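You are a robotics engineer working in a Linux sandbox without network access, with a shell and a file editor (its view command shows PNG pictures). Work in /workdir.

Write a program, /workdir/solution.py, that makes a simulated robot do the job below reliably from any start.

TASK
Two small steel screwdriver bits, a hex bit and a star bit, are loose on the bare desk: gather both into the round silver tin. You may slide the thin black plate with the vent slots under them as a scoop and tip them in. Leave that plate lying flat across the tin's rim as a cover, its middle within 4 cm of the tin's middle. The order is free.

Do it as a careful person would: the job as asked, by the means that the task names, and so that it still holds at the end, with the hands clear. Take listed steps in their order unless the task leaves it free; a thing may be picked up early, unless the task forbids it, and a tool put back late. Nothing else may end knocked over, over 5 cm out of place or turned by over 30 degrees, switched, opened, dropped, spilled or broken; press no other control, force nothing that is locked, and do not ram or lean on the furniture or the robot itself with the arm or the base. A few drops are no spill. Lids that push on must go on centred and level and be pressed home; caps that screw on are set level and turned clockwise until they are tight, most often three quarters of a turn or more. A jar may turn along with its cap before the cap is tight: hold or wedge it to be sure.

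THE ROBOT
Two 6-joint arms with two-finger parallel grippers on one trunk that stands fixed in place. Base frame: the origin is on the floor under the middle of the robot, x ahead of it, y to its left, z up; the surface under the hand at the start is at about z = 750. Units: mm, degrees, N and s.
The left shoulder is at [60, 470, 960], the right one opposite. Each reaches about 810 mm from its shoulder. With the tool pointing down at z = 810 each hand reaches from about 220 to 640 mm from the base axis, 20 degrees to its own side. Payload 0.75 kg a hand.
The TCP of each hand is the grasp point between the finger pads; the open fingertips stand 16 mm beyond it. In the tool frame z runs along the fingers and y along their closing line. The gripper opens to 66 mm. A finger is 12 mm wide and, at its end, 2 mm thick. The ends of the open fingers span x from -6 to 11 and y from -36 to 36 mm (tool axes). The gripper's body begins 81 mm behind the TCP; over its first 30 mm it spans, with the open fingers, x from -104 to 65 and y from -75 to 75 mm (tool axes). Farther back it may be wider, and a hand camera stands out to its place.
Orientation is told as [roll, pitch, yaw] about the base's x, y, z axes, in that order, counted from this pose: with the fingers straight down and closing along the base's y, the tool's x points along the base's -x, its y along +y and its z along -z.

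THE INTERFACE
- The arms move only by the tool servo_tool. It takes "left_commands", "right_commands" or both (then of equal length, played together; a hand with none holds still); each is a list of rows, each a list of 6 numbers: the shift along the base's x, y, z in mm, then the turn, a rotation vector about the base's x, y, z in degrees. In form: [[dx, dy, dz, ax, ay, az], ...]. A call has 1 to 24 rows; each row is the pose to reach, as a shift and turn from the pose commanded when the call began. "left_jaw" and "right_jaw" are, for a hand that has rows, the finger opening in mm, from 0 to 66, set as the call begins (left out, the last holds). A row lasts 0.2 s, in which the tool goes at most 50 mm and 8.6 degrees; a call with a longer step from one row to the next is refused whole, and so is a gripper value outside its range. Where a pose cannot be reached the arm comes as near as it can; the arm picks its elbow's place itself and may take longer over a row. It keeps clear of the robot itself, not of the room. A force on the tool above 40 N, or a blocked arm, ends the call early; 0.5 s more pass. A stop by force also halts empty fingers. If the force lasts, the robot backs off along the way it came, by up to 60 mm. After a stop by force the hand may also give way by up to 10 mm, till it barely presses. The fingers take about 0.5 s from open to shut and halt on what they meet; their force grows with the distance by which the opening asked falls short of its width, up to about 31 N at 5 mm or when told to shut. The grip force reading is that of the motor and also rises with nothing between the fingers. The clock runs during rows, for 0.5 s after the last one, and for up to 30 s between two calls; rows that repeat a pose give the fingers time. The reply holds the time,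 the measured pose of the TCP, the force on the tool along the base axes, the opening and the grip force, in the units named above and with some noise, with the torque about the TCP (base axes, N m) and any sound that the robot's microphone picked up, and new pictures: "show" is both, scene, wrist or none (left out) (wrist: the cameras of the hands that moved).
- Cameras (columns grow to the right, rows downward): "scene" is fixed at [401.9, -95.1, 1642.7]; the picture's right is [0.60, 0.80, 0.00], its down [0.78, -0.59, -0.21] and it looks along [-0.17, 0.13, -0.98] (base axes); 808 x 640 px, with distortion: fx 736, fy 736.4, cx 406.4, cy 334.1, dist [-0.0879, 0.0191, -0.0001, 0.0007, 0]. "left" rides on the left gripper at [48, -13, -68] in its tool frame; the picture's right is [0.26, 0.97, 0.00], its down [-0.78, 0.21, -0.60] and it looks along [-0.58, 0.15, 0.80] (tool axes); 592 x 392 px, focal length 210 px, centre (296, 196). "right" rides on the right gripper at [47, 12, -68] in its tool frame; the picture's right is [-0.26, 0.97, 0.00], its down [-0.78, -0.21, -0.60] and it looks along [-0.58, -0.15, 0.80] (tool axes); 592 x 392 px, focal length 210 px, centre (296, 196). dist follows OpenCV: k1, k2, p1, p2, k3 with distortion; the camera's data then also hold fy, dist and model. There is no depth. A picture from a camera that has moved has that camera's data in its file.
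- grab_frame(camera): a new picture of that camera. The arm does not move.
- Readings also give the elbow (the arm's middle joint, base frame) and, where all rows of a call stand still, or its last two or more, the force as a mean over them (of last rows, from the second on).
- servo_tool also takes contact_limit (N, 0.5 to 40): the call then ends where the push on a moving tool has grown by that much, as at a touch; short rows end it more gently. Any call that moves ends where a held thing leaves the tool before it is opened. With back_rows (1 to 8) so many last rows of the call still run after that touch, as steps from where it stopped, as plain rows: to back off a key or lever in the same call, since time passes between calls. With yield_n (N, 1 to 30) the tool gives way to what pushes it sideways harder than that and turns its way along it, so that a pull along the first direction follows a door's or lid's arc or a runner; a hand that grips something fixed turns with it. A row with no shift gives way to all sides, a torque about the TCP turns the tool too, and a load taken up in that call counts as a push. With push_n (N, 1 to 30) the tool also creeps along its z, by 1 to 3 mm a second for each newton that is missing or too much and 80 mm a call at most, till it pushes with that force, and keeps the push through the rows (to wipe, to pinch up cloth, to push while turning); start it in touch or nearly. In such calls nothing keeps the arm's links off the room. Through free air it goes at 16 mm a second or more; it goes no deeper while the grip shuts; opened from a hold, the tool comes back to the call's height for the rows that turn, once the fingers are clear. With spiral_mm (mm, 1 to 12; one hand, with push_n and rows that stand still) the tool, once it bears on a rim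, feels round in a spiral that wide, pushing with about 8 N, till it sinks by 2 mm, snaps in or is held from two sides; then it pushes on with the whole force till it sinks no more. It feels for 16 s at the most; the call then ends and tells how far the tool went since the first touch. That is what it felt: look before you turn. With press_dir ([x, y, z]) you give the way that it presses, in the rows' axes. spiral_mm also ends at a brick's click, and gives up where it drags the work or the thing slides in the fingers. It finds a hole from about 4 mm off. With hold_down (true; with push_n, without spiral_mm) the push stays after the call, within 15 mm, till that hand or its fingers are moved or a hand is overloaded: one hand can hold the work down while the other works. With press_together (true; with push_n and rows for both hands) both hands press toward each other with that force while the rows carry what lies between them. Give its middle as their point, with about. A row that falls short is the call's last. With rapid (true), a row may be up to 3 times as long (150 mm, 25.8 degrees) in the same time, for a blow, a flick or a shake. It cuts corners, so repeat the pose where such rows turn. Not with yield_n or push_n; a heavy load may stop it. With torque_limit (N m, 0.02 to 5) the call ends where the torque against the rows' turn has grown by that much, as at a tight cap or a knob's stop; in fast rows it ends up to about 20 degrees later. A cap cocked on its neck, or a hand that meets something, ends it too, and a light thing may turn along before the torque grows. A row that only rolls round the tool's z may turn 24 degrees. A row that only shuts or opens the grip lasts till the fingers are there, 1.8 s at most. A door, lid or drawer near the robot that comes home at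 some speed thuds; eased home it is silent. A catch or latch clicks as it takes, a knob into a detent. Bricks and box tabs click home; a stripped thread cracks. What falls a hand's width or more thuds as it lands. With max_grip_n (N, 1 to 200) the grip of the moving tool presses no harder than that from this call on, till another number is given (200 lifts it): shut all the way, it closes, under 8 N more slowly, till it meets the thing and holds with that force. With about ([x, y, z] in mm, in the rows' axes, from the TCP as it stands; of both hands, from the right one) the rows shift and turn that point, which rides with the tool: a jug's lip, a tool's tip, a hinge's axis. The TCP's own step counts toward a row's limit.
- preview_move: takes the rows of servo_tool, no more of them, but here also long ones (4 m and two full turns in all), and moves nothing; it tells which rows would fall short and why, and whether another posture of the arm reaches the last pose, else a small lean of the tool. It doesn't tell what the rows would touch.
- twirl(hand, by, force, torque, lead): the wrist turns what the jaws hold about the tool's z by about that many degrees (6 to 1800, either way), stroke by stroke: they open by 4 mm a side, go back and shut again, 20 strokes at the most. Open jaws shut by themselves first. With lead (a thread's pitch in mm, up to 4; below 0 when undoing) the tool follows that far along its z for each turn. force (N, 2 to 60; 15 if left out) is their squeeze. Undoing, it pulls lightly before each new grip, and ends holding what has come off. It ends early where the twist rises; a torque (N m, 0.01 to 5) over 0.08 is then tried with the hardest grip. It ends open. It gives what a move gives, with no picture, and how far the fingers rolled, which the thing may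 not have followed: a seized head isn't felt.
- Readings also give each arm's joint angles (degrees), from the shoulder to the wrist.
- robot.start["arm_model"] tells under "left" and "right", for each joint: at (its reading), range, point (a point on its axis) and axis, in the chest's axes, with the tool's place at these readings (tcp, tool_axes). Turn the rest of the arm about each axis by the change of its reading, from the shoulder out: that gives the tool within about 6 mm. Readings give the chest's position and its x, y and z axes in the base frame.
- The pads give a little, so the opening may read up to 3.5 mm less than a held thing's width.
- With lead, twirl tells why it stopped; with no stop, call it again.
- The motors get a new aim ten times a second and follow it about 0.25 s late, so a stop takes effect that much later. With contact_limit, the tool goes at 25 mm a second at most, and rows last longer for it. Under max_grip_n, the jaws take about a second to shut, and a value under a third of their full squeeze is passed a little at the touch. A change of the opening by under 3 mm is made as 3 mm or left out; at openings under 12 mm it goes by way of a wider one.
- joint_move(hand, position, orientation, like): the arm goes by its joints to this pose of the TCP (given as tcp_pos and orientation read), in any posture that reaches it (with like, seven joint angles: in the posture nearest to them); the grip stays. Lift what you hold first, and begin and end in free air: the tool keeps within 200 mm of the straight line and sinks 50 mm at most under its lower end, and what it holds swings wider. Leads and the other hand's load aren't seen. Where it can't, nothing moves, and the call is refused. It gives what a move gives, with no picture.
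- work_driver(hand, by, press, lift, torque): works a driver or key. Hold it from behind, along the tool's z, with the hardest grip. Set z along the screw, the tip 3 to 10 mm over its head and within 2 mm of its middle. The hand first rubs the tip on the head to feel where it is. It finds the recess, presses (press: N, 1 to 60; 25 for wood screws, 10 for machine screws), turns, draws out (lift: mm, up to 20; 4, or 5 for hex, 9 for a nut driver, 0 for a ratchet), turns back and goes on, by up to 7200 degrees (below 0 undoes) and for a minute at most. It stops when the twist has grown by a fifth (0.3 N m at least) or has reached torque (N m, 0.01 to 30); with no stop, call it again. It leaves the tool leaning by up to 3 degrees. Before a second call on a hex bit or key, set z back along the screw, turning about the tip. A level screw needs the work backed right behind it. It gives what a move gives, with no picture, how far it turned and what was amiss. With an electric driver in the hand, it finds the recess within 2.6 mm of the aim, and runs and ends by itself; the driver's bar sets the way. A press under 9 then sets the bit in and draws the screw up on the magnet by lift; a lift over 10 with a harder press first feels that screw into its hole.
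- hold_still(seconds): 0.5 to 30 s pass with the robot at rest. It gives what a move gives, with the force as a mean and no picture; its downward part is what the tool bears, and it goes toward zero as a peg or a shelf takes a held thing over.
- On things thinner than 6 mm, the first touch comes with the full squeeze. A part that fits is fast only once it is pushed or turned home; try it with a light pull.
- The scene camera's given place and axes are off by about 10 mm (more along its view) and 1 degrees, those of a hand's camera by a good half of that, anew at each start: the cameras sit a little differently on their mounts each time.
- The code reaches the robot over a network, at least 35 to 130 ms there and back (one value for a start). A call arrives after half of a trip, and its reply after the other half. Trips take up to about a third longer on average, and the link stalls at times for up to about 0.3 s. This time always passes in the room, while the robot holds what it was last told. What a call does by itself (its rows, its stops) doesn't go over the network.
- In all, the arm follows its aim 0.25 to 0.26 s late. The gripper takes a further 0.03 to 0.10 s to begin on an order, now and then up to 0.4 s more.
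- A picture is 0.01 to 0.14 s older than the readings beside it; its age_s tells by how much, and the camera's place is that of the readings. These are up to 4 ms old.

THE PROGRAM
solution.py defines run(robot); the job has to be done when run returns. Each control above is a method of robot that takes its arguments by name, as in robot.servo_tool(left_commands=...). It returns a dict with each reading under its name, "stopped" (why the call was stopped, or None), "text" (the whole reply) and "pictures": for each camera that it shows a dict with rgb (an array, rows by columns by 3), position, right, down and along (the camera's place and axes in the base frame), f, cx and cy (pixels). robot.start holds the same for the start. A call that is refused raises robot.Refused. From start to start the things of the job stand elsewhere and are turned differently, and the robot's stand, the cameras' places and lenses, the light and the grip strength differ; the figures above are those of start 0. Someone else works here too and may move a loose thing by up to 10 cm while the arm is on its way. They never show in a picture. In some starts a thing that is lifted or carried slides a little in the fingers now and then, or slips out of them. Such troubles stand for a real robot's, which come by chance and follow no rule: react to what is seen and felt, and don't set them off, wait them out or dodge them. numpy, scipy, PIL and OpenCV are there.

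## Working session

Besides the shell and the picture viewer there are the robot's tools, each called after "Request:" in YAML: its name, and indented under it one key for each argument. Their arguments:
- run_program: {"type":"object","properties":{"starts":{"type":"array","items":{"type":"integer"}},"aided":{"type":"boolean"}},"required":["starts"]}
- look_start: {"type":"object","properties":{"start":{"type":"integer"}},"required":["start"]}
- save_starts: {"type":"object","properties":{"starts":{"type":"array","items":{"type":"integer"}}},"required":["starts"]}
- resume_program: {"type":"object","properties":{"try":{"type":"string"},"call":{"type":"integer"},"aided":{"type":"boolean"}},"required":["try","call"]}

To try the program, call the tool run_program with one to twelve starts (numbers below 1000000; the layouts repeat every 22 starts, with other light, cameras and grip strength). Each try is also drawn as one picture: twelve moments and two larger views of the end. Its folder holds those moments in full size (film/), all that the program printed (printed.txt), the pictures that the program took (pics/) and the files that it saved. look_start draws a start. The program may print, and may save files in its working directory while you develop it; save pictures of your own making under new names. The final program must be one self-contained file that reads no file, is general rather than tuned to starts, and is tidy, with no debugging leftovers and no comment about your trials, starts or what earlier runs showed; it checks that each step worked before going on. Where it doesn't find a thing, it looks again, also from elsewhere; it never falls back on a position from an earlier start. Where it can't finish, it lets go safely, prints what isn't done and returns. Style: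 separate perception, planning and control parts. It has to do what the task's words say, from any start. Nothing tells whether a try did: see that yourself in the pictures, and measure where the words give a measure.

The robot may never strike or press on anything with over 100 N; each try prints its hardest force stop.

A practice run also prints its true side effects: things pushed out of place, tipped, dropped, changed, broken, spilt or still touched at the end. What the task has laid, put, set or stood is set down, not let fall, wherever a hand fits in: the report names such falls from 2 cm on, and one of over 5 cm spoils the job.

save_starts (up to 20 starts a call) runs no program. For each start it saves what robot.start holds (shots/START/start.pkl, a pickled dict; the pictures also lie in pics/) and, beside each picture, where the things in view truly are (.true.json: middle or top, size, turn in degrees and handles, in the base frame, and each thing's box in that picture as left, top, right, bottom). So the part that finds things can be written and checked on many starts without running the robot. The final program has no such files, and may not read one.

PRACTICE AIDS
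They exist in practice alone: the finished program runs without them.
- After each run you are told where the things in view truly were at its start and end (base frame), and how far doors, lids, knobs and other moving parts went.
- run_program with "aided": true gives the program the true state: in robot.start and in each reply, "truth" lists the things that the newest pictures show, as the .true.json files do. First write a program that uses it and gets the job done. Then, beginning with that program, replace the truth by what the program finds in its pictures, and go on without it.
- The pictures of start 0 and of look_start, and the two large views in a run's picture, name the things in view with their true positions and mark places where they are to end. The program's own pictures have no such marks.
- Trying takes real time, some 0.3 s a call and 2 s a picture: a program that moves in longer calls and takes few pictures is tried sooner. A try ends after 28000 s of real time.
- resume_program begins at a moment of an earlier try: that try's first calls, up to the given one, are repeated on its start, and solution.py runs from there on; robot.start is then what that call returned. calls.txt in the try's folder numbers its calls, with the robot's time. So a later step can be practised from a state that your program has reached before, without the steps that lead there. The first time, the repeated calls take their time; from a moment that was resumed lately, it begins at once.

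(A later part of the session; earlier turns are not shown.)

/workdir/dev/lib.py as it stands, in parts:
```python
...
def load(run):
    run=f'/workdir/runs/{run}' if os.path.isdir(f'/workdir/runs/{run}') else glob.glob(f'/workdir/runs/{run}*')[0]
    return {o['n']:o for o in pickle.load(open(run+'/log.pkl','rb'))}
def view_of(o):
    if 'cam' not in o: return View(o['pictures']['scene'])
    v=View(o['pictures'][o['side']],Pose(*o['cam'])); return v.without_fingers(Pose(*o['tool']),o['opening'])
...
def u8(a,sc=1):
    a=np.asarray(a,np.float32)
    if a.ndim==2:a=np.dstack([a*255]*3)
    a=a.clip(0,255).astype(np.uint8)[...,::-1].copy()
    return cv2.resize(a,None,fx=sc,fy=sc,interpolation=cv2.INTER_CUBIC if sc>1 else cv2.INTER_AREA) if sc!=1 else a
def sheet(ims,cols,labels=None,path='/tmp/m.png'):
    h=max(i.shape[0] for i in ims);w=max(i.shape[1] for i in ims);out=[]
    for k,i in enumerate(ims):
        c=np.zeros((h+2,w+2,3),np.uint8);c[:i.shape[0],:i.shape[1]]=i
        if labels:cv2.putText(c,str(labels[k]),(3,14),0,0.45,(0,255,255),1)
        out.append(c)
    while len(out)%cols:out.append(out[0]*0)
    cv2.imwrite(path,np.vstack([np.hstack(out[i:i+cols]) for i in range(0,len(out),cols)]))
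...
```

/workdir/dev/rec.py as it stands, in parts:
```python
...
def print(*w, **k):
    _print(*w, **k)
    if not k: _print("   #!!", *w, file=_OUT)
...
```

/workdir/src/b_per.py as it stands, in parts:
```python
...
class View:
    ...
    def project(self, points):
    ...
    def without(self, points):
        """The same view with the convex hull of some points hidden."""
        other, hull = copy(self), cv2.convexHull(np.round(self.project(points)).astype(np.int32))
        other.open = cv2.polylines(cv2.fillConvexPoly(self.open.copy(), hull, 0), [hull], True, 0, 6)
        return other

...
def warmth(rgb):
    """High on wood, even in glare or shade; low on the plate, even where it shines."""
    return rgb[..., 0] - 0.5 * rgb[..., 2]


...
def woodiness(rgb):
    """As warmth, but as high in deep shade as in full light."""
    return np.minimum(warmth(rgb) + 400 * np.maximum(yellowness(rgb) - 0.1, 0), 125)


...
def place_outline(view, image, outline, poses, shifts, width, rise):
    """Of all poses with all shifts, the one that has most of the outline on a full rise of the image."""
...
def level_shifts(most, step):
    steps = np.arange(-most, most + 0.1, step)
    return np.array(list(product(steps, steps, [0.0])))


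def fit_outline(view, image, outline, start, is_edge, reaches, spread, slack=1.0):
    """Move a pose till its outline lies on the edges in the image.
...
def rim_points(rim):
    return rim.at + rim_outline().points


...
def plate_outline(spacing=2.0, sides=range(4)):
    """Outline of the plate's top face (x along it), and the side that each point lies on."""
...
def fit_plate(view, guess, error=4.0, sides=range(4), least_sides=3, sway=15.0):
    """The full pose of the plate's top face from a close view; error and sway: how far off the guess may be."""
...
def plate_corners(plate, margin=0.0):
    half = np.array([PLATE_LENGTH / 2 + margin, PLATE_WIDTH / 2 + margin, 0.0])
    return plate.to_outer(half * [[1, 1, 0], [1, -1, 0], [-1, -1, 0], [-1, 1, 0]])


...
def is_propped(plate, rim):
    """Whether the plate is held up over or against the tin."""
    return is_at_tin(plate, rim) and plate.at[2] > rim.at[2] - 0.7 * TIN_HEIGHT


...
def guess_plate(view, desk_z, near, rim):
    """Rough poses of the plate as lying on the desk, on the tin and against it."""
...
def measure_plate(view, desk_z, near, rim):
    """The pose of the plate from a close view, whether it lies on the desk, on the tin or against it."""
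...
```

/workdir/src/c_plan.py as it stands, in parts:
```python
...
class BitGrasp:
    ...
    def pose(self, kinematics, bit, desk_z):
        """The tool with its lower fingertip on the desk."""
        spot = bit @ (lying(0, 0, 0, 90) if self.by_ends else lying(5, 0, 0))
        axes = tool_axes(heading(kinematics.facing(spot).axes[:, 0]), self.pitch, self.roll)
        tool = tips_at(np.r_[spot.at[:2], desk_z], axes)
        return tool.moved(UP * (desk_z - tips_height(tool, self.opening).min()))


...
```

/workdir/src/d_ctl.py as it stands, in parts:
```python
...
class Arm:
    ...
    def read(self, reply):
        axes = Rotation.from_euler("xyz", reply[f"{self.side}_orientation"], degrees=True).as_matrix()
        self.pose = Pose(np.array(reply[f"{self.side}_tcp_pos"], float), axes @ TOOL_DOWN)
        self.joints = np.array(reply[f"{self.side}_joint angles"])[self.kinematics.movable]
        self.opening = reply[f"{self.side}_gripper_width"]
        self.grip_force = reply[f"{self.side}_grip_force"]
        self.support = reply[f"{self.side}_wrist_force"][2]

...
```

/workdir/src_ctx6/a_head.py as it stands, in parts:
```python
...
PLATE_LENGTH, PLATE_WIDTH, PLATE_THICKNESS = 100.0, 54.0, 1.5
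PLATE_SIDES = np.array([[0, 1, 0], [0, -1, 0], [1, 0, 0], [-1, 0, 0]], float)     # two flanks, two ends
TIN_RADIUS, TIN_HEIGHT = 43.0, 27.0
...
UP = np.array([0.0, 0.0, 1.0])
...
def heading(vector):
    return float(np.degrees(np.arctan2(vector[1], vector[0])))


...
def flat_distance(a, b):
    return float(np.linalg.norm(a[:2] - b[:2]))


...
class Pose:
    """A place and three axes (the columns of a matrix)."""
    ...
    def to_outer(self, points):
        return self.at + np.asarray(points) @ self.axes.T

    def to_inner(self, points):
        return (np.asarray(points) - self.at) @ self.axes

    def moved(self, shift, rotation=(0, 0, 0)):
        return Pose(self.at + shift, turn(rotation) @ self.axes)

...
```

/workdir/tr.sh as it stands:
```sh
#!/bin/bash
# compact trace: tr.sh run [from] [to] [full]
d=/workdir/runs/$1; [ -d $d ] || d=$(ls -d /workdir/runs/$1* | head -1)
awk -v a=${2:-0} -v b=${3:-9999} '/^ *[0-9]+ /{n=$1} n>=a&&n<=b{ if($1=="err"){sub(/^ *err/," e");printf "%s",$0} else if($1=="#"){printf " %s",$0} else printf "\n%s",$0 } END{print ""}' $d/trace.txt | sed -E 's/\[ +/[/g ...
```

```bash
cd /workdir && cat src/d_ctl.py
```

```text
# ======================================================================================
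# Control
# ======================================================================================

# Half the band (degrees) that each joint's command crosses before friction lets the joint follow,
# and the least turn for which that is worth doing. The shoulder's band and droop grow with the reach.
JOINT_BAND = np.array([0.09, 1.1, 0.36, 0.17, 0.22, 0.2])
JOINT_STEP = np.array([0.04, 0.08, 0.1, 0.12, 0.12, 0.15])
SHOULDER_DROOP, USUAL_REACH = 1.7, 500.0
MOST_ROWS, LONGEST_ROW = 21, 45.0
FIRM_TOUCH = 17.0        # upward force that is more than the joints' friction
SLIDE_PRESS, SLIDE_LAG = 5.0, 8.0


class StepFailed(Exception):
    """A step did not work; the job looks at the desk again and goes on from what it sees."""


@dataclass
class Load:
    taken_at: Pose
    width: float


class Arm:
    """Moves one arm and looks through its camera. Poses are in the frame of its readings."""

    def __init__(self, robot, side):
        self.robot, self.side = robot, side
        start = robot.start
        chest = Pose(np.array(start["chest position"]), np.array(start["chest axes"]).T)
        self.kinematics = Kinematics(start["arm_model"][side], chest)
        self.play = np.zeros(6)          # where each joint's command stands in its band, -1 to 1
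        self.load = None
        self.desk_z = DESK_Z             # the desk's height as this arm reads it
        self.read(start)
        self.nominal_mount = self.pose.inverse() @ camera_pose(start["pictures"][side])
        self.mounts = []
        self.calibrate(start["pictures"][side])

    def read(self, reply):
        axes = Rotation.from_euler("xyz", reply[f"{self.side}_orientation"], degrees=True).as_matrix()
        self.pose = Pose(np.array(reply[f"{self.side}_tcp_pos"], float), axes @ TOOL_DOWN)
        self.joints = np.array(reply[f"{self.side}_joint angles"])[self.kinematics.movable]
        self.opening = reply[f"{self.side}_gripper_width"]
        self.grip_force = reply[f"{self.side}_grip_force"]
        self.support = reply[f"{self.side}_wrist_force"][2]

    # ---- Seeing

    def calibrate(self, picture):
        mount = locate_camera(picture, self.nominal_mount, self.opening)
        if mount is not None:
            self.mounts.append(self.nominal_mount.step_to(mount))

    def look(self):
        picture = self.robot.grab_frame(camera=self.side)["pictures"][self.side]
        if self.load is None and len(self.mounts) < (5 if self.opening > JAW_OPEN - 2 else 1):
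            self.calibrate(picture)
        change = np.median(self.mounts, axis=0) if self.mounts else np.zeros(6)
        view = View(picture, self.pose @ self.nominal_mount.moved(change[:3], change[3:]))
        return view.without_fingers(self.pose, self.opening)

    # ---- Moving

    def send(self, rows, jaw=None, **order):
        order[f"{self.side}_commands"] = np.round(rows, 3).tolist()
        if jaw is not None:
            order[f"{self.side}_jaw"] = float(jaw)
        reply = self.robot.servo_tool(**order)
        self.read(reply)
        if reply["stopped"]:
            raise StepFailed(f"the {self.side} arm was stopped: {reply['stopped']}")

    def lead(self, jacobian, play):
        """How far the commanded pose must lie from the wanted one."""
        angles = JOINT_BAND * play
        angles[1] = (angles[1] - SHOULDER_DROOP) * np.degrees(np.linalg.norm(jacobian[:2, 0])) / USUAL_REACH
        return jacobian @ angles

    def move(self, target, pace=22.0, jaw=None):
        """Go straight to a pose; each joint's command leads by its friction band and its droop."""
        step = self.pose.step_to(target)
        count = int(np.ceil(max(np.linalg.norm(step[:3]) / pace, np.linalg.norm(step[3:]) / 4.5, 1)))
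        if count > MOST_ROWS:
            self.move(self.pose.moved(step[:3] / 2, step[3:] / 2), pace, jaw)
            return self.move(target, pace)
        travel, play, rows = np.zeros(6), self.play, [np.zeros(6)]
        jacobian = self.kinematics.jacobian(self.joints)
        first = self.lead(jacobian, play)
        for row in range(1, count + 1):
            advance = np.linalg.solve(jacobian, step / count)
            travel += advance
            play = np.clip(play + advance / JOINT_STEP, -1, 1)
            jacobian = self.kinematics.jacobian(self.joints + travel)
            lead, done = self.lead(jacobian, play), step * row / count
            rotation = turn(lead[3:]) @ turn(done[3:]) @ turn(-first[3:])
            rows.append(np.r_[done[:3] + lead[:3] - first[:3], turn_vector(rotation)])
            if np.linalg.norm(rows[-1][:3] - rows[-2][:3]) > LONGEST_ROW:
                rows.insert(-1, (rows[-1] + rows[-2]) / 2)
        self.send(rows[1:] + rows[-1:], jaw)
        self.reckon_play(play, travel, np.linalg.solve(jacobian, self.pose.step_to(target)))

    def reckon_play(self, play, travel, missed):
        """A joint that followed its command is at the edge of its band; one that fell short may be within it."""
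        followed = (np.abs(play) == 1) & (play * (travel - missed) > JOINT_STEP)
        self.play = np.where(followed, play, np.clip(play + missed / JOINT_BAND, -1, 1))

    def settle(self, target, within=1.5, degrees=1.0, **options):
        """Move to a pose and correct till the readings agree with it."""
        for _ in range(4):
            self.move(target, **options)
            step = self.pose.step_to(target)
            if np.linalg.norm(step[:3]) < within and np.linalg.norm(step[3:]) < degrees:
                return
            if np.linalg.norm(step[:3]) > 30:
                break
        if np.linalg.norm(step[:3]) > 10:
            raise StepFailed(f"the {self.side} arm does not reach its goal")

    def height(self):
        """Of the lower fingertip over the desk."""
        return tips_height(self.pose, self.opening).min() - self.desk_z

    def rise(self, height):
        """Go straight up till the fingertips are this high over the desk."""
        if height - self.height() > 3:
            self.settle(self.pose.moved((height - self.height()) * UP), within=4.0, degrees=3.0, pace=10)

    def carry(self, target):
        """Go level to over a pose, turning early and in short legs so that the height is kept."""
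        self.rise(CARRY_HEIGHT)
        target = target.moved(UP * (self.desk_z + CARRY_HEIGHT - tips_height(target, self.opening).min()))
        start, step = self.pose, self.pose.step_to(target)
        leg = 1 / max(np.linalg.norm(step[:3]) / 60, np.linalg.norm(step[3:]) / 15, 1e-3)
        for share in np.arange(leg / 4, 1 - leg / 4, leg):
            self.move(start.moved(step[:3] * share, step[3:] * min(2 * share, 1)), pace=15)
        self.settle(target, within=3.0, degrees=1.5, pace=15)

    def touch_down(self, target, beyond):
        """Sink through a pose in short steps till something holds the hand up; False if nothing does."""
        if self.pose.at[2] > target.at[2] + 7:
            self.move(target.moved(4 * UP), pace=6)
        drops = []
        while self.pose.at[2] > target.at[2] - beyond:
            before = self.pose.at[2]
            self.move(self.pose.moved(-2.5 * UP))
            drops.append(before - self.pose.at[2])
            stalled = len(drops) > 2 and drops[-2] < 1.0      # friction alone may hold up the first steps
            if drops[-1] < 0.7 and (stalled or self.support > FIRM_TOUCH):
                return True
        return False

    def nudge(self, shift, rotation=(0, 0, 0)):
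        """Change the command a little, as for a hand that bears on something."""
        self.send(np.tile(np.r_[shift, rotation], (2, 1)))

    def slide(self, shift):
        """Move sideways, bearing down on what the fingertips rest on."""
        shift = shift + SLIDE_LAG * unit(shift)
        count = min(int(np.ceil(np.linalg.norm(shift) / 3)), MOST_ROWS - 4)
        shares = np.r_[np.zeros(4), np.arange(1, count + 1) / count, 1.0]
        self.send(np.outer(shares, np.r_[shift, 0, 0, 0]), push_n=SLIDE_PRESS, press_dir=[0, 0, -1])

    def park(self):
        """Go up and aside, out of the scene camera's view of the work."""
        shoulder = self.kinematics.shoulder
        target = Pose(np.array([shoulder[0] + 170, 0.83 * shoulder[1], DESK_Z + 270]), tool_axes(0))
        if np.linalg.norm(target.at - self.pose.at) > 30:
            self.rise(TRAVEL_HEIGHT)
            self.move(target, jaw=JAW_OPEN)

    def approach(self, target):
        """Come with open fingers, above all things, to a pose over the desk."""
        if flat_distance(self.pose.at, target.at) > 60:
            self.rise(TRAVEL_HEIGHT)
            self.move(target.moved(30 * UP), jaw=JAW_OPEN)
        self.settle(target, within=4.0, degrees=2.0, jaw=JAW_OPEN)

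    # ---- Gripping

    def set_jaw(self, opening):
        self.send(np.zeros((4, 6)), opening)

    def grip(self, width):
        """Close on a thing of this width; whether it is between the fingers."""
        self.load = Load(self.pose, width)
        self.set_jaw(max(width - 7, 0))
        return self.is_holding()

    def is_holding(self):
        return self.load is not None and -3.4 < self.opening - self.load.width < 3 and self.grip_force > 4

    def let_go(self):
        """Open far enough to free the load, and go up."""
        self.set_jaw(min(self.load.width + 11, JAW_OPEN))
        self.load = None
        self.rise(TRAVEL_HEIGHT)

    def put_back(self):
        """Set down where it was taken whatever is still held."""
        if self.is_holding():
            if flat_distance(self.pose.at, self.load.taken_at.at) > 10:
                self.carry(self.load.taken_at)
            self.touch_down(self.load.taken_at, 10)
        if self.load is not None:
            self.let_go()
```

```bash
cd /workdir && cat src/e_job.py; cat dev/rec.py dev/drop2.py dev/showfit.py
```

```text
# ======================================================================================
# The job
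# ======================================================================================

MOST_TRIES = 12          # for the bits, and again for the plate
MOST_SLIDES = 5


class Job:
    def __init__(self, robot):
        self.robot = robot
        self.arms = [Arm(robot, side) for side in ("left", "right")]
        self.mishaps = StepFailed, robot.Refused, ValueError      # the last: a fit or a plan that breaks down
        self.rim = None                  # of the tin, as last seen
        self.ruled_out = []              # places where a close look showed no bit
        self.misled = set()              # things that a close look did not find where the overview showed them
        self.released = 0                # bits let go inside the tin
        self.counted = 0                 # bits last seen inside the tin
        self.misses = 0                  # grasps that have failed in a row
        self.coverer = None              # the arm that has measured the tin for laying the plate
        self.slides = 0                  # times that the plate was slid into the open
        self.doubted = False             # the glimpse of the tin past the held plate is heeded only once
        self.roll_trim = 0.0             # of the tool on the plate, after a finger rode over its edge

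    # ---- Finding things

    def clear_for(self, arm):
        """Park all arms but this one."""
        for other in self.arms:
            if other is not arm:
                other.park()
        return arm

    def stand_clear(self):
        self.clear_for(None)
        return True

    def overview(self):
        self.stand_clear()
        return View(self.robot.grab_frame(camera="scene")["pictures"]["scene"])

    def hand_views(self):
        """Views from the hands over all parts of the desk."""
        for arm in self.arms:
            for tool in plan_search(arm.kinematics, arm.nominal_mount, arm.desk_z):
                self.clear_for(arm).approach(tool)
                yield arm.look()

    def search(self, find, overview, name):
        """Find a thing in the overview, else from the hands; the other way round after a false sighting."""
        views = chain(self.hand_views(), [overview]) if name in self.misled else chain([overview], self.hand_views())
        found = next(filter(None, map(find, views)), None)
        if found is None:
            raise StepFailed(f"the {name} is nowhere to be seen")
        return found.pose

    def not_there(self, name):
        self.misled ^= {name}
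        return StepFailed(f"the {name} is not where it was seen")

    def loose_bit(self, view):
        """The likeliest bit on the desk that no close look has ruled out."""
        bits = [bit for bit in find_bits(view) if flat_distance(bit.pose.at, self.rim.at) > TIN_RADIUS
                and all(flat_distance(bit.pose.at, place) > 12 for place in self.ruled_out)]
        return max(bits, key=lambda bit: bit.score / (1 + (flat_distance(bit.pose.at, self.rim.at) / 250) ** 2),
                   default=None)

    def follow_rim(self, arm, view):
        """Measure the tin from over it; gives how far it is from where it was expected."""
        rim = measure_tin(view, arm.desk_z, self.rim.at)
        if rim is None:
            raise self.not_there("tin")
        shift, self.rim = flat_distance(rim.at, self.rim.at), rim
        return shift

    def inspect_tin(self, arm):
        """Look into the tin with an empty hand: measure it and count the bits in it."""
        for _ in range(3):
            arm.approach(plan_look(arm.kinematics, arm.nominal_mount, self.rim.at, TRAVEL_HEIGHT - TIN_HEIGHT))
            view = arm.look()
            if self.follow_rim(arm, view) < 30:
                self.counted = count_bits_in_tin(view, self.rim)
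                return
        raise StepFailed("the tin does not stay in place")

    # ---- The bits

    def gather_bits(self):
        """One step toward having all bits in the tin; True once they are."""
        overview = self.overview()
        self.rim = self.search(find_tin, overview, "tin")
        bit = self.loose_bit(overview)
        if bit is None:
            if self.all_bits_are_in():
                return True
            bit = next(filter(None, map(self.loose_bit, self.hand_views())), None)
        if bit is None:
            self.ruled_out.clear()
            raise StepFailed("a bit is nowhere to be seen")
        arm = self.choose_arm_for_bit(bit.pose)
        self.pick_bit(arm, bit.pose)
        self.put_bit_in_tin(arm)
        self.inspect_tin(arm)
        return min(self.released, self.counted) >= BIT_COUNT

    def arms_at_tin(self):
        return [arm for arm in self.arms if plan_tin_visit(arm.kinematics, self.rim, tool_axes(0)) is not None]

    def all_bits_are_in(self):
        """Whether all were let go in the tin or are seen there; glare may hide one from one side."""
        for arm in self.arms_at_tin():
            if max(self.released, self.counted) < BIT_COUNT:
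                self.inspect_tin(self.clear_for(arm))
        return max(self.released, self.counted) >= BIT_COUNT

    def choose_arm_for_bit(self, bit):
        costs = {}
        for arm in self.arms_at_tin():
            grasps = plan_bit_grasps(arm.kinematics, bit, arm.desk_z, tin_wall(self.rim))
            if grasps:
                costs[arm] = grasps[0].cost
        if not costs:
            self.ruled_out.append(bit.at)
            raise StepFailed("no arm reaches both the bit and the tin")
        return self.clear_for(min(costs, key=costs.get))

    def choose_grasp(self, arm, bit, obstacles):
        """The best grasp; after a miss, another good one."""
        grasps = plan_bit_grasps(arm.kinematics, bit, arm.desk_z, obstacles)
        if not grasps:
            raise StepFailed("the bit is out of reach")
        return grasps[self.misses % len(grasps)]

    def close_in(self, arm, grasp, bit):
        """Come down over a bit in stages and measure it anew.

        The fingers' shadow may hide it in one of the stages, or make its thick end seem the thin one.
        """
        first = bit
        for height in (24, 11):
            arm.settle(grasp.pose(arm.kinematics, bit, arm.desk_z).moved(height * UP), within=2.0, pace=12,
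                       jaw=grasp.opening)
            bit = pointing(nearest_bit(arm.look(), arm.desk_z, bit.at, 12) or bit, first.axes[:, 0])
        if bit is first:
            raise StepFailed("the bit is no longer where it was")
        return bit

    def pick_bit(self, arm, guess):
        kinematics = arm.kinematics
        grasp = self.choose_grasp(arm, guess, tin_wall(self.rim))
        arm.approach(grasp.pose(kinematics, guess, arm.desk_z).moved(LOOK_HEIGHT * UP))
        view = arm.look()
        bit = nearest_bit(view, arm.desk_z, guess.at, 45)
        if bit is None:
            self.ruled_out.append(guess.at)
            raise StepFailed("no bit lies where one was seen")
        rim = self.rim.moved((bit.at - guess.at) * [1, 1, 0])
        rim = measure_tin(view, arm.desk_z, rim.at) or rim
        plate = measure_plate(view, arm.desk_z, bit.at, rim)
        grasp = self.choose_grasp(arm, bit, find_obstacles(view, arm.desk_z, bit.at, rim, plate))
        self.misses += 1
        bit = self.close_in(arm, grasp, bit)
        if not arm.touch_down(grasp.pose(kinematics, bit, arm.desk_z), 12) or arm.height() > 8:
            raise StepFailed("the fingers did not come down on the desk")
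        desk_z = arm.desk_z + arm.height()
        if not arm.grip(grasp.width):
            raise StepFailed("the fingers missed the bit")
        arm.desk_z, self.misses = desk_z, 0
        self.rim = lying(*rim.at[:2], desk_z + TIN_HEIGHT)

    def put_bit_in_tin(self, arm):
        aside = 0 if arm.load.width > BIT_WIDTH else 10 * (-1) ** self.released
        for _ in range(4):
            axes = plan_tin_visit(arm.kinematics, self.rim, arm.pose.axes)
            if axes is None:
                raise StepFailed("the tin is out of reach")
            arm.carry(over_tin_floor(self.rim, axes, aside))
            if self.follow_rim(arm, arm.look()) < 8:
                break
        else:
            raise StepFailed("the tin does not stay in place")
        arm.settle(over_tin_floor(self.rim, axes, aside), within=3.0, degrees=2.0, pace=8)
        if not arm.is_holding():
            raise StepFailed("the bit has slipped out")
        arm.let_go()
        self.released += 1

    # ---- The plate

    def cover_tin(self):
        """One try at laying the plate on the tin; True once it is seen lying there."""
        overview = self.overview()
        plate = self.search(find_plate, overview, "plate")
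        if self.coverer is None or not is_at_tin(plate, self.rim):
            self.rim = self.search(find_tin, overview, "tin")
            arm, self.coverer = self.choose_arm_for_plate(plate), None
            self.inspect_tin(arm)
            self.coverer = arm
        arm = self.clear_for(self.coverer)
        view, plate = self.inspect_plate(arm, plate)
        if covers(plate, self.rim):
            return True
        if not is_propped(plate, self.rim):
            plate = self.make_room(arm, view, plate)
        laid = plan_laying(arm.kinematics, plate, self.rim)
        self.lay_plate(arm, self.pick_plate(arm, plate), laid)
        _, plate = self.inspect_plate(arm, laid)
        if not covers(plate, self.rim):
            raise StepFailed("the plate does not lie flat on the rim")
        return True

    def choose_arm_for_plate(self, plate):
        grasps = {arm: plan_plate_grasps(arm.kinematics, plate, self.rim) for arm in self.arms}
        able = [arm for arm in self.arms if grasps[arm]]
        if not able:
            raise StepFailed("no arm reaches both the plate and the tin")
        return self.clear_for(min(able, key=lambda arm: grasps[arm][0].cost))

    def choose_grip(self, arm, plate):
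        """The tool's pose on the plate for the best grasp; after a miss, for another good one."""
        grasps = plan_plate_grasps(arm.kinematics, plate, self.rim)
        if not grasps:
            self.coverer = None
            raise StepFailed("the plate is out of reach")
        return grasps[self.misses % len(grasps)].grip

    def look_at_plate(self, arm, expected):
        for height in (LOOK_HEIGHT, LOOK_HEIGHT + 45):
            arm.approach(plan_plate_look(arm.kinematics, expected, self.rim, height))
            view = arm.look()
            plate = measure_plate(view, arm.desk_z, expected.at, self.rim)
            if plate is not None:
                return view, arm.kinematics.facing(plate)
        raise self.not_there("plate")

    def inspect_plate(self, arm, expected):
        """Look from right over the plate; gives the view and the plate's pose. A tin under it is measured too."""
        for _ in range(4):
            view, plate = self.look_at_plate(arm, expected)
            if flat_distance(plate.at, expected.at) < 16:
                fit = is_at_tin(plate, self.rim) and fit_rim(view.without(plate_corners(plate, 1)), self.rim)
                if fit and fit.matched.sum() >= 36:
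                    self.rim = lying(*fit.pose.at)
                return view, plate
            expected = plate
        raise StepFailed("the plate does not stay in place")

    def follow_plate(self, arm, plate):
        fit = track_plate(arm.look(), plate, self.rim)
        if fit is None:
            raise StepFailed("the plate is no longer where it was")
        return fit.pose

    def make_room(self, arm, view, plate):
        """Where a finger has no room beside the plate, slide the plate into the open."""
        grip = self.choose_grip(arm, plate)
        shift = plan_plate_shift(arm.kinematics, plate, grip,
                                 find_obstacles(view, arm.desk_z, plate.at, self.rim, plate))
        if shift is None or self.slides >= MOST_SLIDES:
            return plate
        self.slides += 1
        on_plate = tips_at(plate.at, plate.axes @ grip.axes)
        arm.settle(on_plate.moved(20 * UP), within=3.0, pace=12, jaw=14)
        if not arm.touch_down(on_plate.moved(4 * UP), 14):
            raise StepFailed("the fingertips do not meet the plate")
        arm.slide(shift)
        arm.rise(LOOK_HEIGHT)
        return self.make_room(arm, *self.inspect_plate(arm, plate.moved(shift)))

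    def level_fingertips(self, arm, plate, grip):
        """Roll the hand till both fingertips can catch the plate's edges; gives the plate's pose, or None."""
        for _ in range(5):
            plate = self.follow_plate(arm, plate)
            _, aside, high, roll = grip.step_to(plate.inverse() @ arm.pose)[:4]
            if abs(aside) > 4.5:
                break
            if high + abs(roll) / 2 < -2 or (high < 0.8 and abs(roll) < 0.45):
                return plate
            arm.nudge(-np.clip(2 * high - 0.5, 0, 2.5) * UP, -np.clip(roll, -1.5, 1.5) * plate.axes[:, 0])
        return None

    def pick_plate(self, arm, plate):
        """Pinch the plate's long edges; gives its pose in the hand."""
        grip = self.choose_grip(arm, plate).moved(np.zeros(3), [self.roll_trim, 0, 0])
        self.misses += 1
        arm.settle((plate @ grip).moved(42 * UP), within=3.0, degrees=1.5, pace=12)
        plate = self.follow_plate(arm, plate)
        arm.settle((plate @ grip).moved(20 * UP), within=2.0, degrees=0.6, pace=12)
        for _ in range(4):
            plate = self.follow_plate(arm, plate)
            arm.settle((plate @ grip).moved(6 * UP), within=1.5, degrees=0.4, pace=12)
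            plate = self.follow_plate(arm, plate)
            if arm.touch_down(plate @ grip, 4):
                arm.nudge(2.5 * UP)
            between_fingers = self.level_fingertips(arm, plate, grip)
            if between_fingers is not None:
                break
            arm.move(arm.pose.moved(12 * UP))
        else:
            raise StepFailed("the fingertips do not come level beside the plate")
        x, _, z = arm.pose.to_inner(between_fingers.at)
        if not arm.grip(PLATE_WIDTH):
            pushed = plate.to_inner(self.follow_plate(arm, plate).at)[1]
            self.roll_trim -= 0.6 * np.sign(pushed)
            raise StepFailed("the fingers missed the plate's edges")
        self.misses = 0
        return Pose(np.array([x, 0.0, z]), grip.axes.T)

    def lay_plate(self, arm, held, laid):
        if not arm.kinematics.reaches(laid @ held.inverse(), -0.02):
            raise StepFailed("the tin is out of reach")
        drooping = tips_height(arm.pose).min() - plate_corners(arm.pose @ held)[:, 2].min()
        arm.rise(CARRY_HEIGHT + max(drooping - 8, 0))
        arm.carry(laid @ held.inverse())
        view = arm.look()
        fit = track_plate(view, arm.pose @ held, self.rim)
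        if fit is not None and fit.share > 0.75:
            held = arm.pose.inverse() @ fit.pose
        if not self.doubted and tin_has_left(view.without(plate_corners(arm.pose @ held, 1)), self.rim):
            self.doubted = True
            raise StepFailed("the tin is no longer where it was")
        if not arm.touch_down(laid @ held.inverse(), 10):
            raise StepFailed("the plate does not meet the rim")
        arm.nudge(4 * UP)
        arm.let_go()

    # ---- The whole

    def persist(self, step):
        """Repeat a step till it reports success; after a mishap, free the hands and start it afresh."""
        for _ in range(MOST_TRIES):
            try:
                if step():
                    return True
            except self.mishaps as mishap:
                print(f"Trying again: {mishap}.")
                self.free_hands()
        return False

    def free_hands(self):
        for arm in self.arms:
            for _ in range(3):
                try:
                    arm.put_back()
                    arm.rise(TRAVEL_HEIGHT)
                    break
                except self.mishaps as mishap:
                    print(f"While letting go: {mishap}.")

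    def run(self):
        if not self.persist(self.gather_bits):
            print("Not done: not both bits are in the tin.")
        if self.rim is None or not self.persist(self.cover_tin):
            print("Not done: the plate does not cover the tin.")
        if not self.persist(self.stand_clear):
            print("Not done: the hands are not parked.")


def run(robot):
    Job(robot).run()


# ---- development recorder
import pickle as _pickle
np.set_printoptions(precision=1, suppress=True, linewidth=200)
_LOG = []
_OUT = open("trace.txt", "w")
def note(*words):
    print("   #", *words, file=_OUT)
_print = print
def print(*w, **k):
    _print(*w, **k)
    if not k: _print("   #!!", *w, file=_OUT)
class _Rec:
    def __init__(s, r): s._r = r; s.start = r.start; s.Refused = r.Refused; s.n = 0; _LOG.append(dict(r.start, n=0, kind="start"))
    def __getattr__(s, name):
        def f(**k):
            s.n += 1
            o = getattr(s._r, name)(**k)
            _LOG.append(dict(o, n=s.n, kind=name, args=k))
            if name == "grab_frame": print(f"{s.n:3d} picture {k['camera']}", file=_OUT)
            elif name == "servo_tool":
                h = "left" if "left_commands" in k else "right"; r = k[h + "_commands"]
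                print(f"{s.n:3d} {h[0]} t{o['time']:.0f} p{np.array(o[h+'_tcp_pos'])} o{np.array(o[h+'_orientation'])} Fz{o[h+'_wrist_force'][2]} w{o[h+'_gripper_width']} g{o[h+'_grip_force']:.0f} {o['stopped'] or ''} {o.get('sound') or ''}", file=_OUT)
            return o
        return f
_look = Arm.look
def _look2(self, *a, **k):
    v = _look(self, *a, **k); _LOG[-1].update(cam=(v.pose.at, v.pose.axes), tool=(self.pose.at, self.pose.axes), opening=self.opening, desk_z=self.desk_z, side=self.side, mounts=len(self.mounts)); return v
Arm.look = _look2
_move = Arm.move
def _move2(self, target, *a, **k):
    _move(self, target, *a, **k); e = target.step_to(self.pose); _LOG[-1].update(err=e)
    print("        err", e, file=_OUT)
Arm.move = _move2
def _fmt(r):
    if isinstance(r, list): return "[" + "; ".join(_fmt(x) for x in r[:5]) + "]"
    if isinstance(r, Pose): return f"{r.at} y{heading(r.axes[:,0]):.0f}" + (f" n{np.degrees(r.axes[:2,2])}" if r.axes[2,2] < 0.99999 else "")
    if isinstance(r, Sighting): return f"{_fmt(r.pose)} s{r.score:.2f}"
    if isinstance(r, Fit): return f"{_fmt(r.pose)} {r.matched.sum()}/{r.seen.sum()}"
    if isinstance(r, BitGrasp): return f"G(e{int(r.by_ends)} p{r.pitch} r{r.roll} o{r.opening} c{r.cost:.1f})"
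    if isinstance(r, PlateGrasp): return f"P(p{r.pitch} a{r.along} c{r.cost:.1f})"
    return str(r)
def _spy(name, first=False):
    f = globals().get(name)
    if f is None: return
    def g(*a, **k):
        r = f(*a, **k); note(name, _fmt(r[:1] if first else r))
        _LOG[-1].setdefault("spy", []).append((name, _fmt(r), [(x.at, x.axes) if isinstance(x, Pose) else x for x in a if not isinstance(x, (View, Kinematics))]))
        return r
    globals()[name] = g
for _n in "find_bits find_tin fit_rim find_plate measure_plate track_plate count_bits_in_tin plan_plate_shift tin_has_left covers".split(): _spy(_n)
_spy("plan_bit_grasps", True); _spy("plan_plate_grasps", True)
_run = run
def run(robot):
    try: _run(_Rec(robot))
    finally:
        _OUT.close(); _pickle.dump(_LOG, open("log.pkl", "wb"))


# ---- experiment: let the plate go on its way to the tin, then recover
def _gather(self):
    self.rim = self.search(find_tin, self.overview(), "tin"); return True
Job.gather_bits = _gather
_lay = Job.lay_plate
def _lay2(self, arm, held, laid):
    if getattr(self, "dropped", False): return _lay(self, arm, held, laid)
    rng = np.random.default_rng(int(abs(self.robot.start["pictures"]["scene"]["position"][0]) * 1000))
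    way = unit(((arm.pose @ held).at - laid.at) * [1, 1, 0])
    d = rng.uniform(26, 62) if rng.random() < 0.8 else rng.uniform(62, 90)
    arm.carry(laid.moved(d * way) @ held.inverse())
    self.dropped = True; print("DROP", round(d), "turned", round(angle_between(-way, laid.axes[:, 0])))
    arm.let_go()
    raise StepFailed("dropped on purpose")
Job.lay_plate = _lay2
exec(open('/workdir/dev/lib.py').read())
ims=[];lab=[]
for spec in sys.argv[1:]:
    run,ns=spec.split(':');L=load(run)
    for n in map(int,ns.split(',')):
        o=L[n];v=view_of(o);im=u8(v.rgb)
        a=[a for name,r,a in o['spy'] if name in('refit_plate','track_plate')][-1]
        g=Pose(*a[0]);rim=Pose(*a[1])
        cv2.polylines(im,[np.round(v.project(plate_corners(g))).astype(np.int32)],True,(0,255,0),1)
        f=track_plate(v,g,rim)
        if f:
            print(run,n,f.pose.at,np.degrees(f.pose.axes[:2,2]),f.matched.sum(),f.seen.sum())
            out,_=plate_outline();px=v.project(f.pose.to_outer(out.points))
            for p,m,s in zip(px,f.matched,f.seen):
                if s: cv2.circle(im,tuple(np.round(p).astype(int)),1,(255,255,0) if m else (0,0,255),-1)
        ims.append(im);lab.append(f'{run} {n}')
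sheet(ims,2,lab)
```

```bash
cd /workdir && ./tr.sh 023_start1004 70 116; cat dev/lib.py; python3 dev/showfit.py 023_start1004:96,105,114
```

```text
 70 picture left # track_plate [452.5 174.6 754.2]] 110/111
 73 picture left # track_plate [452.3 175 754]] 122/122
 79 picture left # track_plate [452.4 175.6 754]] 127/127
 #!! DROP 44 turned 9
 #!! Trying again: dropped on purpose.
 90 picture scene # find_plate [392 2 751.5] y80 s0.83
 94 picture left # find_plate [394 -88 751.5]] y85 s0.38 # find_plate [400 -16 767.7]] y81 n[4.8 3] # fit_rim [391.1 -49.8 784.4] y0 n[-0.5 2.1] 86/90 # covers False # plan_plate_grasps [P(p-20 a-20 c10.0)]
 96 picture left # track_plate None
 #!! Trying again: the plate is no longer where it was.
 99 picture scene # find_plate [392 2 751.5] y80 s0.83
103 picture left # find_plate [394 -86 751.5]] y80 s0.39 # find_plate [400 -14 767.7]] y81 n[6.6 2.8] # fit_rim [391.4 -49.7 784.2] y0 n[-0.6 2.1] 88/89 # covers False # plan_plate_grasps [P(p-35 a-10 c9.8)]
105 picture left # track_plate None
 #!! Trying again: the plate is no longer where it was.
108 picture scene # find_plate [392 2 751.5] y80 s0.83
112 picture left # find_plate [394 -86 751.5]] y85 s0.39 # find_plate [400 -16 767.7]] y81 n[6.4 2.9] # fit_rim [391.2 -50.2 784.1] y0 n[-0.4 1.9] 89/89 # covers False # plan_plate_grasps [P(p-35 a-10 c9.9)]
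114 picture left # track_plate None
 #!! Trying again: the plate is no longer where it was.
import sys,pickle,glob,json,os,time
import numpy as np
exec(''.join(open(f'/workdir/src/{n}.py').read() for n in ('a_head','b_per','c_plan','d_ctl')))
np.set_printoptions(precision=1,suppress=True,linewidth=200)
def load(run):
    run=f'/workdir/runs/{run}' if os.path.isdir(f'/workdir/runs/{run}') else glob.glob(f'/workdir/runs/{run}*')[0]
    return {o['n']:o for o in pickle.load(open(run+'/log.pkl','rb'))}
def view_of(o):
    if 'cam' not in o: return View(o['pictures']['scene'])
    v=View(o['pictures'][o['side']],Pose(*o['cam'])); return v.without_fingers(Pose(*o['tool']),o['opening'])
def kin_of(L,s):
    st=L[0];return Kinematics(st['arm_model'][s],Pose(np.array(st['chest position']),np.array(st['chest axes']).T))
def u8(a,sc=1):
    a=np.asarray(a,np.float32)
    if a.ndim==2:a=np.dstack([a*255]*3)
    a=a.clip(0,255).astype(np.uint8)[...,::-1].copy()
    return cv2.resize(a,None,fx=sc,fy=sc,interpolation=cv2.INTER_CUBIC if sc>1 else cv2.INTER_AREA) if sc!=1 else a
def sheet(ims,cols,labels=None,path='/tmp/m.png'):
    h=max(i.shape[0] for i in ims);w=max(i.shape[1] for i in ims);out=[]
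    for k,i in enumerate(ims):
        c=np.zeros((h+2,w+2,3),np.uint8);c[:i.shape[0],:i.shape[1]]=i
        if labels:cv2.putText(c,str(labels[k]),(3,14),0,0.45,(0,255,255),1)
        out.append(c)
    while len(out)%cols:out.append(out[0]*0)
    cv2.imwrite(path,np.vstack([np.hstack(out[i:i+cols]) for i in range(0,len(out),cols)]))
def truth(s):
    T={}
    for c in ['scene','left','right']:
        for t in json.load(open(f'/workdir/shots/{s}/pics/000_{c}.true.json'))['things']: T.setdefault(t['name'],t)
    return {k:np.array(T[n]['centre']) if n in T else None for k,n in dict(hex='hex bit',star='star bit',tin='screw tin',plate='memory cover').items()}
```

View /tmp/m.png

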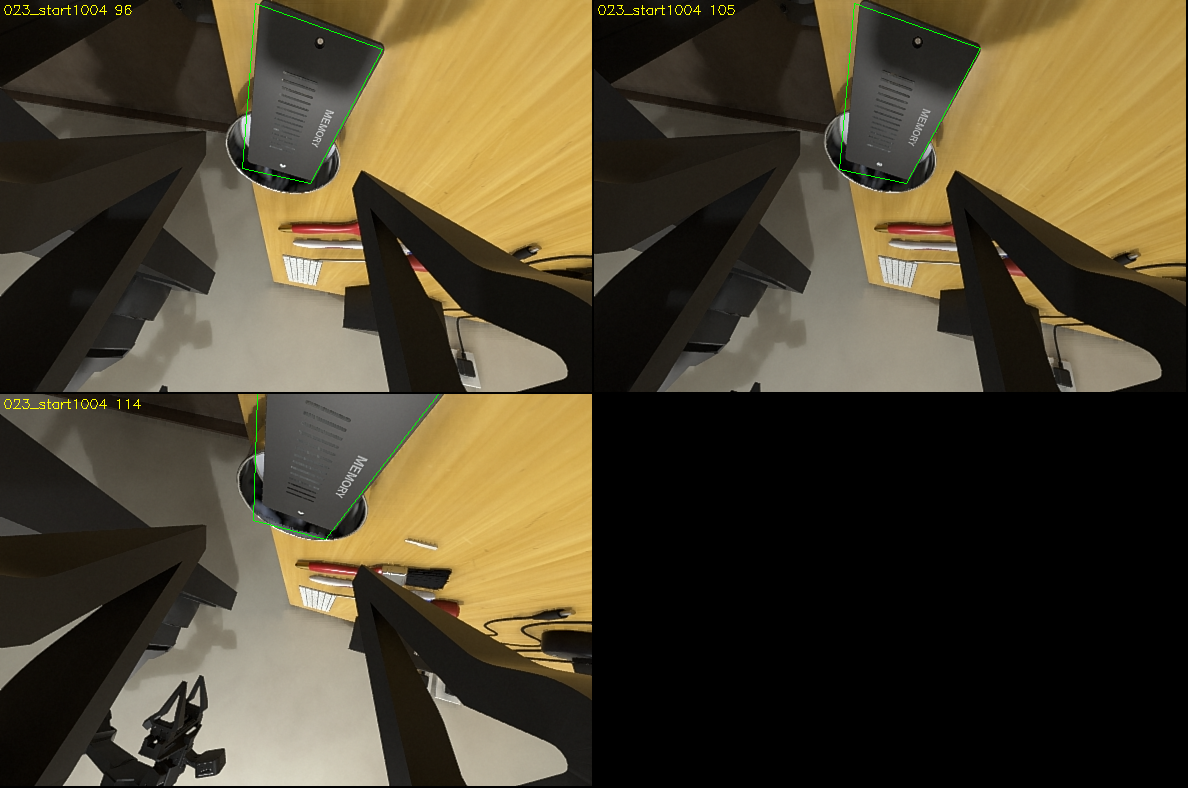

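```bash
cd /workdir && cat > /tmp/dbg.py <<'E'
exec(open('/workdir/dev/lib.py').read())
L=load('023_start1004')
for n in (96,105,114):
    o=L[n];v=view_of(o)
    a=[a for name,r,a in o['spy'] if name=='track_plate'][-1]
    guess=Pose(*a[0]);rim=Pose(*a[1])
    print(n,'guess',guess.at,np.degrees(guess.axes[:2,2]),heading(guess.axes[:,0]),'rim',rim.at)
    sides = [0, 1] + [end for end in (2, 3) if not is_propped(guess, rim)
                      or flat_distance(guess.to_outer(PLATE_SIDES[end] * PLATE_LENGTH / 2), rim.at) > TIN_RADIUS]
    poses = [guess.moved(up * UP, yaw * UP) for up in range(-6, 7, 2) for yaw in (-1.5, 0, 1.5)]
    placed = place_outline(v, woodiness(v.rgb), plate_outline(5.5, sides)[0], poses,level_shifts(12, 1.5), 2.0, 60.0)
    print(' sides',sides,'placed',placed.at)
    for start,error in ((guess,3.),(placed,1.)):
        outline, side = plate_outline(sides=sides)
        facing = ((start.to_inner(v.pose.at) - outline.points) * outline.outward).sum(1) > 0
        outline.points[facing, 2] -= PLATE_THICKNESS
        scale = v.focal[0] / np.linalg.norm(start.at - v.pose.at)
        fit = fit_outline(v, warmth(v.rgb), outline, start,lambda low, high: (high - low > 12) & (low < 125),(round(error * scale) + 2, round(error * scale / 2) + 2, 3, 2),2.5 * np.array([2, 2, 2, 1, 1, 1]))
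        if fit: print('  ',fit.pose.at,np.degrees(fit.pose.axes[:2,2]),heading(fit.pose.axes[:,0]),np.bincount(side[fit.matched],minlength=4),np.bincount(side[fit.seen],minlength=4),fit.share)
        else: print('  None')
E
python3 /tmp/dbg.py; grep -i -A12 "truly\|true" runs/023_start1004/printed.txt | head -30; ls runs/023_start1004
```

```text
96 guess [399.  -11.1 786.7] [4.8 3. ] -98.77459547185352 rim [391.1 -49.8 784.4]
 sides [0, 1, 3] placed [400.5  -9.6 784.7]
   [400.6  -9.7 784.8] [-0.3  2.5] -98.17262829582339 [32 35  0 22] [46 46  0 22] 0.7807017543859649
   [400.6  -9.7 784.6] [-0.2  2.2] -98.20280552967183 [31 35  0 22] [46 46  0 22] 0.7719298245614035
105 guess [399.4 -10.4 788.5] [6.6 2.8] -98.79621398954667 rim [391.4 -49.7 784.2]
 sides [0, 1, 3] placed [400.9 -10.4 784.5]
   [400.5  -9.8 784.5] [-0.6  2.4] -98.21985373438042 [31 34  0 22] [46 46  0 22] 0.7631578947368421
   [400.5  -9.9 784.1] [-0.8  2.2] -98.19557845699794 [31 35  0 22] [46 46  0 22] 0.7719298245614035
114 guess [399.3 -10.7 788.2] [6.4 2.9] -98.94339781291492 rim [391.2 -50.2 784.1]
 sides [0, 1, 3] placed [403.8  -3.2 784.2]
   [399.6 -10.7 791.6] [6.1 0.6] -97.70964727050598 [22  3  0  0] [46 40  0  0] 0.29069767441860467
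   [403.5  -3.2 784.1] [ 6.2 -0.3] -97.61838279149634 [26 16  0  0] [43 34  0  0] 0.5454545454545454
calls.txt
film
film.png
log.pkl
pics
printed.txt
solution.py
trace.txt
```

```bash
cd /workdir && cat > dev/showmeasure.py <<'E'
exec(open('/workdir/dev/lib.py').read())
ims=[];lab=[]
for spec in sys.argv[1:]:
    run,ns=spec.split(':');L=load(run)
    for n in map(int,ns.split(',')):
        o=L[n];v=view_of(o)
        a=[a for name,r,a in o['spy'] if name=='measure_plate'][-1]
        desk_z,near,rim=a[0],a[1],Pose(*a[2])
        for g in guess_plate(v,desk_z,near,rim):
          for vv,tag in ((v,'all'),(v.without(rim_points(rim)),'norim')):
            f=fit_plate(vv,g)
            if f:
                print(run,n,tag,'guess',g.at,np.degrees(g.axes[:2,2]),'fit',f.pose.at,np.degrees(f.pose.axes[:2,2]),f.matched.sum(),f.seen.sum())
        p=measure_plate(v,desk_z,near,rim);im=u8(v.rgb,2)
        if p: cv2.polylines(im,[np.round(2*v.project(plate_corners(p))+.5).astype(np.int32)],True,(0,255,0),1)
        ims.append(im[:500,200:900]);lab.append(f'{run} {n}')
sheet(ims,2,lab)
E
python3 dev/showmeasure.py 023_start1004:94,103; cat dev/followtest.py; cat dev/platetest3.py
```

```text
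023_start1004 94 all guess [400.  -13.  778.5] [0. 0.] fit [399.  -11.1 786.7] [4.8 3. ] 91 138
023_start1004 94 norim guess [400.  -13.  778.5] [0. 0.] fit [399.  -11.3 787.6] [8.1 3.8] 67 71
023_start1004 94 all guess [402.1   4.9 778.5] [0. 0.] fit [400.9   0.8 784.9] [4.2 2.8] 84 138
023_start1004 94 norim guess [402.1   4.9 778.5] [0. 0.] fit [401.1   0.9 788.4] [11.9  3.2] 62 84
023_start1004 94 all guess [400.  -10.  785.9] [16.8 31. ] fit [400.7  -9.2 799. ] [18.8 11.3] 85 138
023_start1004 94 norim guess [400.  -10.  785.9] [16.8 31. ] fit [399.1 -10.9 788. ] [8.5 3.5] 68 71
023_start1004 94 norim guess [401.2   4.6 785.9] [-11.1 -33.4] fit [397.6   2.3 789.7] [-13.8 -28.1] 61 90
023_start1004 103 all guess [400.  -10.  778.5] [0. 0.] fit [399.4 -10.4 788.5] [6.6 2.8] 87 138
023_start1004 103 norim guess [400.  -10.  778.5] [0. 0.] fit [399.3 -11.1 787.3] [7.5 3.2] 67 70
023_start1004 103 all guess [401.2   1.6 778.5] [0. 0.] fit [401.2   0.9 785.1] [4.2 2.9] 82 138
023_start1004 103 norim guess [401.2   1.6 778.5] [0. 0.] fit [397.    6.7 794.2] [-12.4  29.1] 46 82
023_start1004 103 norim guess [398.2   6.6 785.9] [-11.1 -33.4] fit [397.    3.1 793.3] [-14.1 -28. ] 58 88
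exec(open('/workdir/dev/lib.py').read())
from multiprocessing import Pool
def fmt(f): return 'None' if f is None else f"{f.pose.at} n{np.degrees(f.pose.axes[:2,2])} {f.matched.sum()}/{f.seen.sum()}"
def one(run):
    out=[]
    try: L=load(run)
    except Exception as e: return []
    last=None
    for n,o in L.items():
        sp=o.get('spy',[])
        if any(s[0]=='measure_plate' for s in sp): last=None;continue
        for name,r,a in sp:
            if name in('refit_plate','track_plate') and len(a)==2:
                v=view_of(o);g=Pose(*a[0]);rim=Pose(*a[1])
                held=o['opening']<60
                if last is not None and not held: g=last
                f=track_plate(v,g,rim)
                if f: last=f.pose
                d=None if f is None else np.abs(g.step_to(f.pose))
                flag=d is None or d[3:].max()>1.3 or f.share<0.8
                out.append((flag,f"{run} {n} {'H' if held else ''} g {g.at} n{np.degrees(g.axes[:2,2])} | old {r} | new {fmt(f)}"))
    return out
if __name__=='__main__':
    runs=sorted(os.path.basename(r) for p in sys.argv[1:] for r in glob.glob(f'/workdir/runs/{p}*'))
    with Pool(2) as p: R=sum(p.map(one,runs),[])
    for f,s in R:
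        if f: print(s.replace('  ',' '))
    print(len(R),sum(f for f,s in R))
exec(open('/workdir/dev/lib.py').read())
from multiprocessing import Pool
cv2.setNumThreads(1)
def f(p): return p and f'{p.at} y{heading(p.axes[:,0])%180:.0f} t{tilt(p):.0f}'
def two(r):
    L=load(r);out=[];last=None
    for n,o in L.items():
        for s in o.get('spy',[]):
            if s[0]=='measure_plate':
                dz,near,rim=s[2]; rim=Pose(*rim); t=time.time()
                p=measure_plate(view_of(o),dz,near,rim)
                old=s[1]; 
                same=(p is None and old=='None') or (p is not None and old!='None' and np.abs(np.array(old[1:old.index(']')].split(),float)-p.at).max()<2)
                bit=any(x[0]=='find_bits' for x in o['spy'])
                out.append(None if same and (p is not None or bit) else f'{r} {n} {"bit" if bit else ""} old {old} new {f(p)} {time.time()-t:.1f}s')
    return f'{r} {len(out)} views\n'+'\n'.join(filter(None,out))
with Pool(2) as p:
    print(*p.map(two,[r[5:] for r in sorted(glob.glob("runs/01[2-8]_*")+glob.glob("runs/02*")) if os.path.exists(r+"/log.pkl")]),sep='\n')
```

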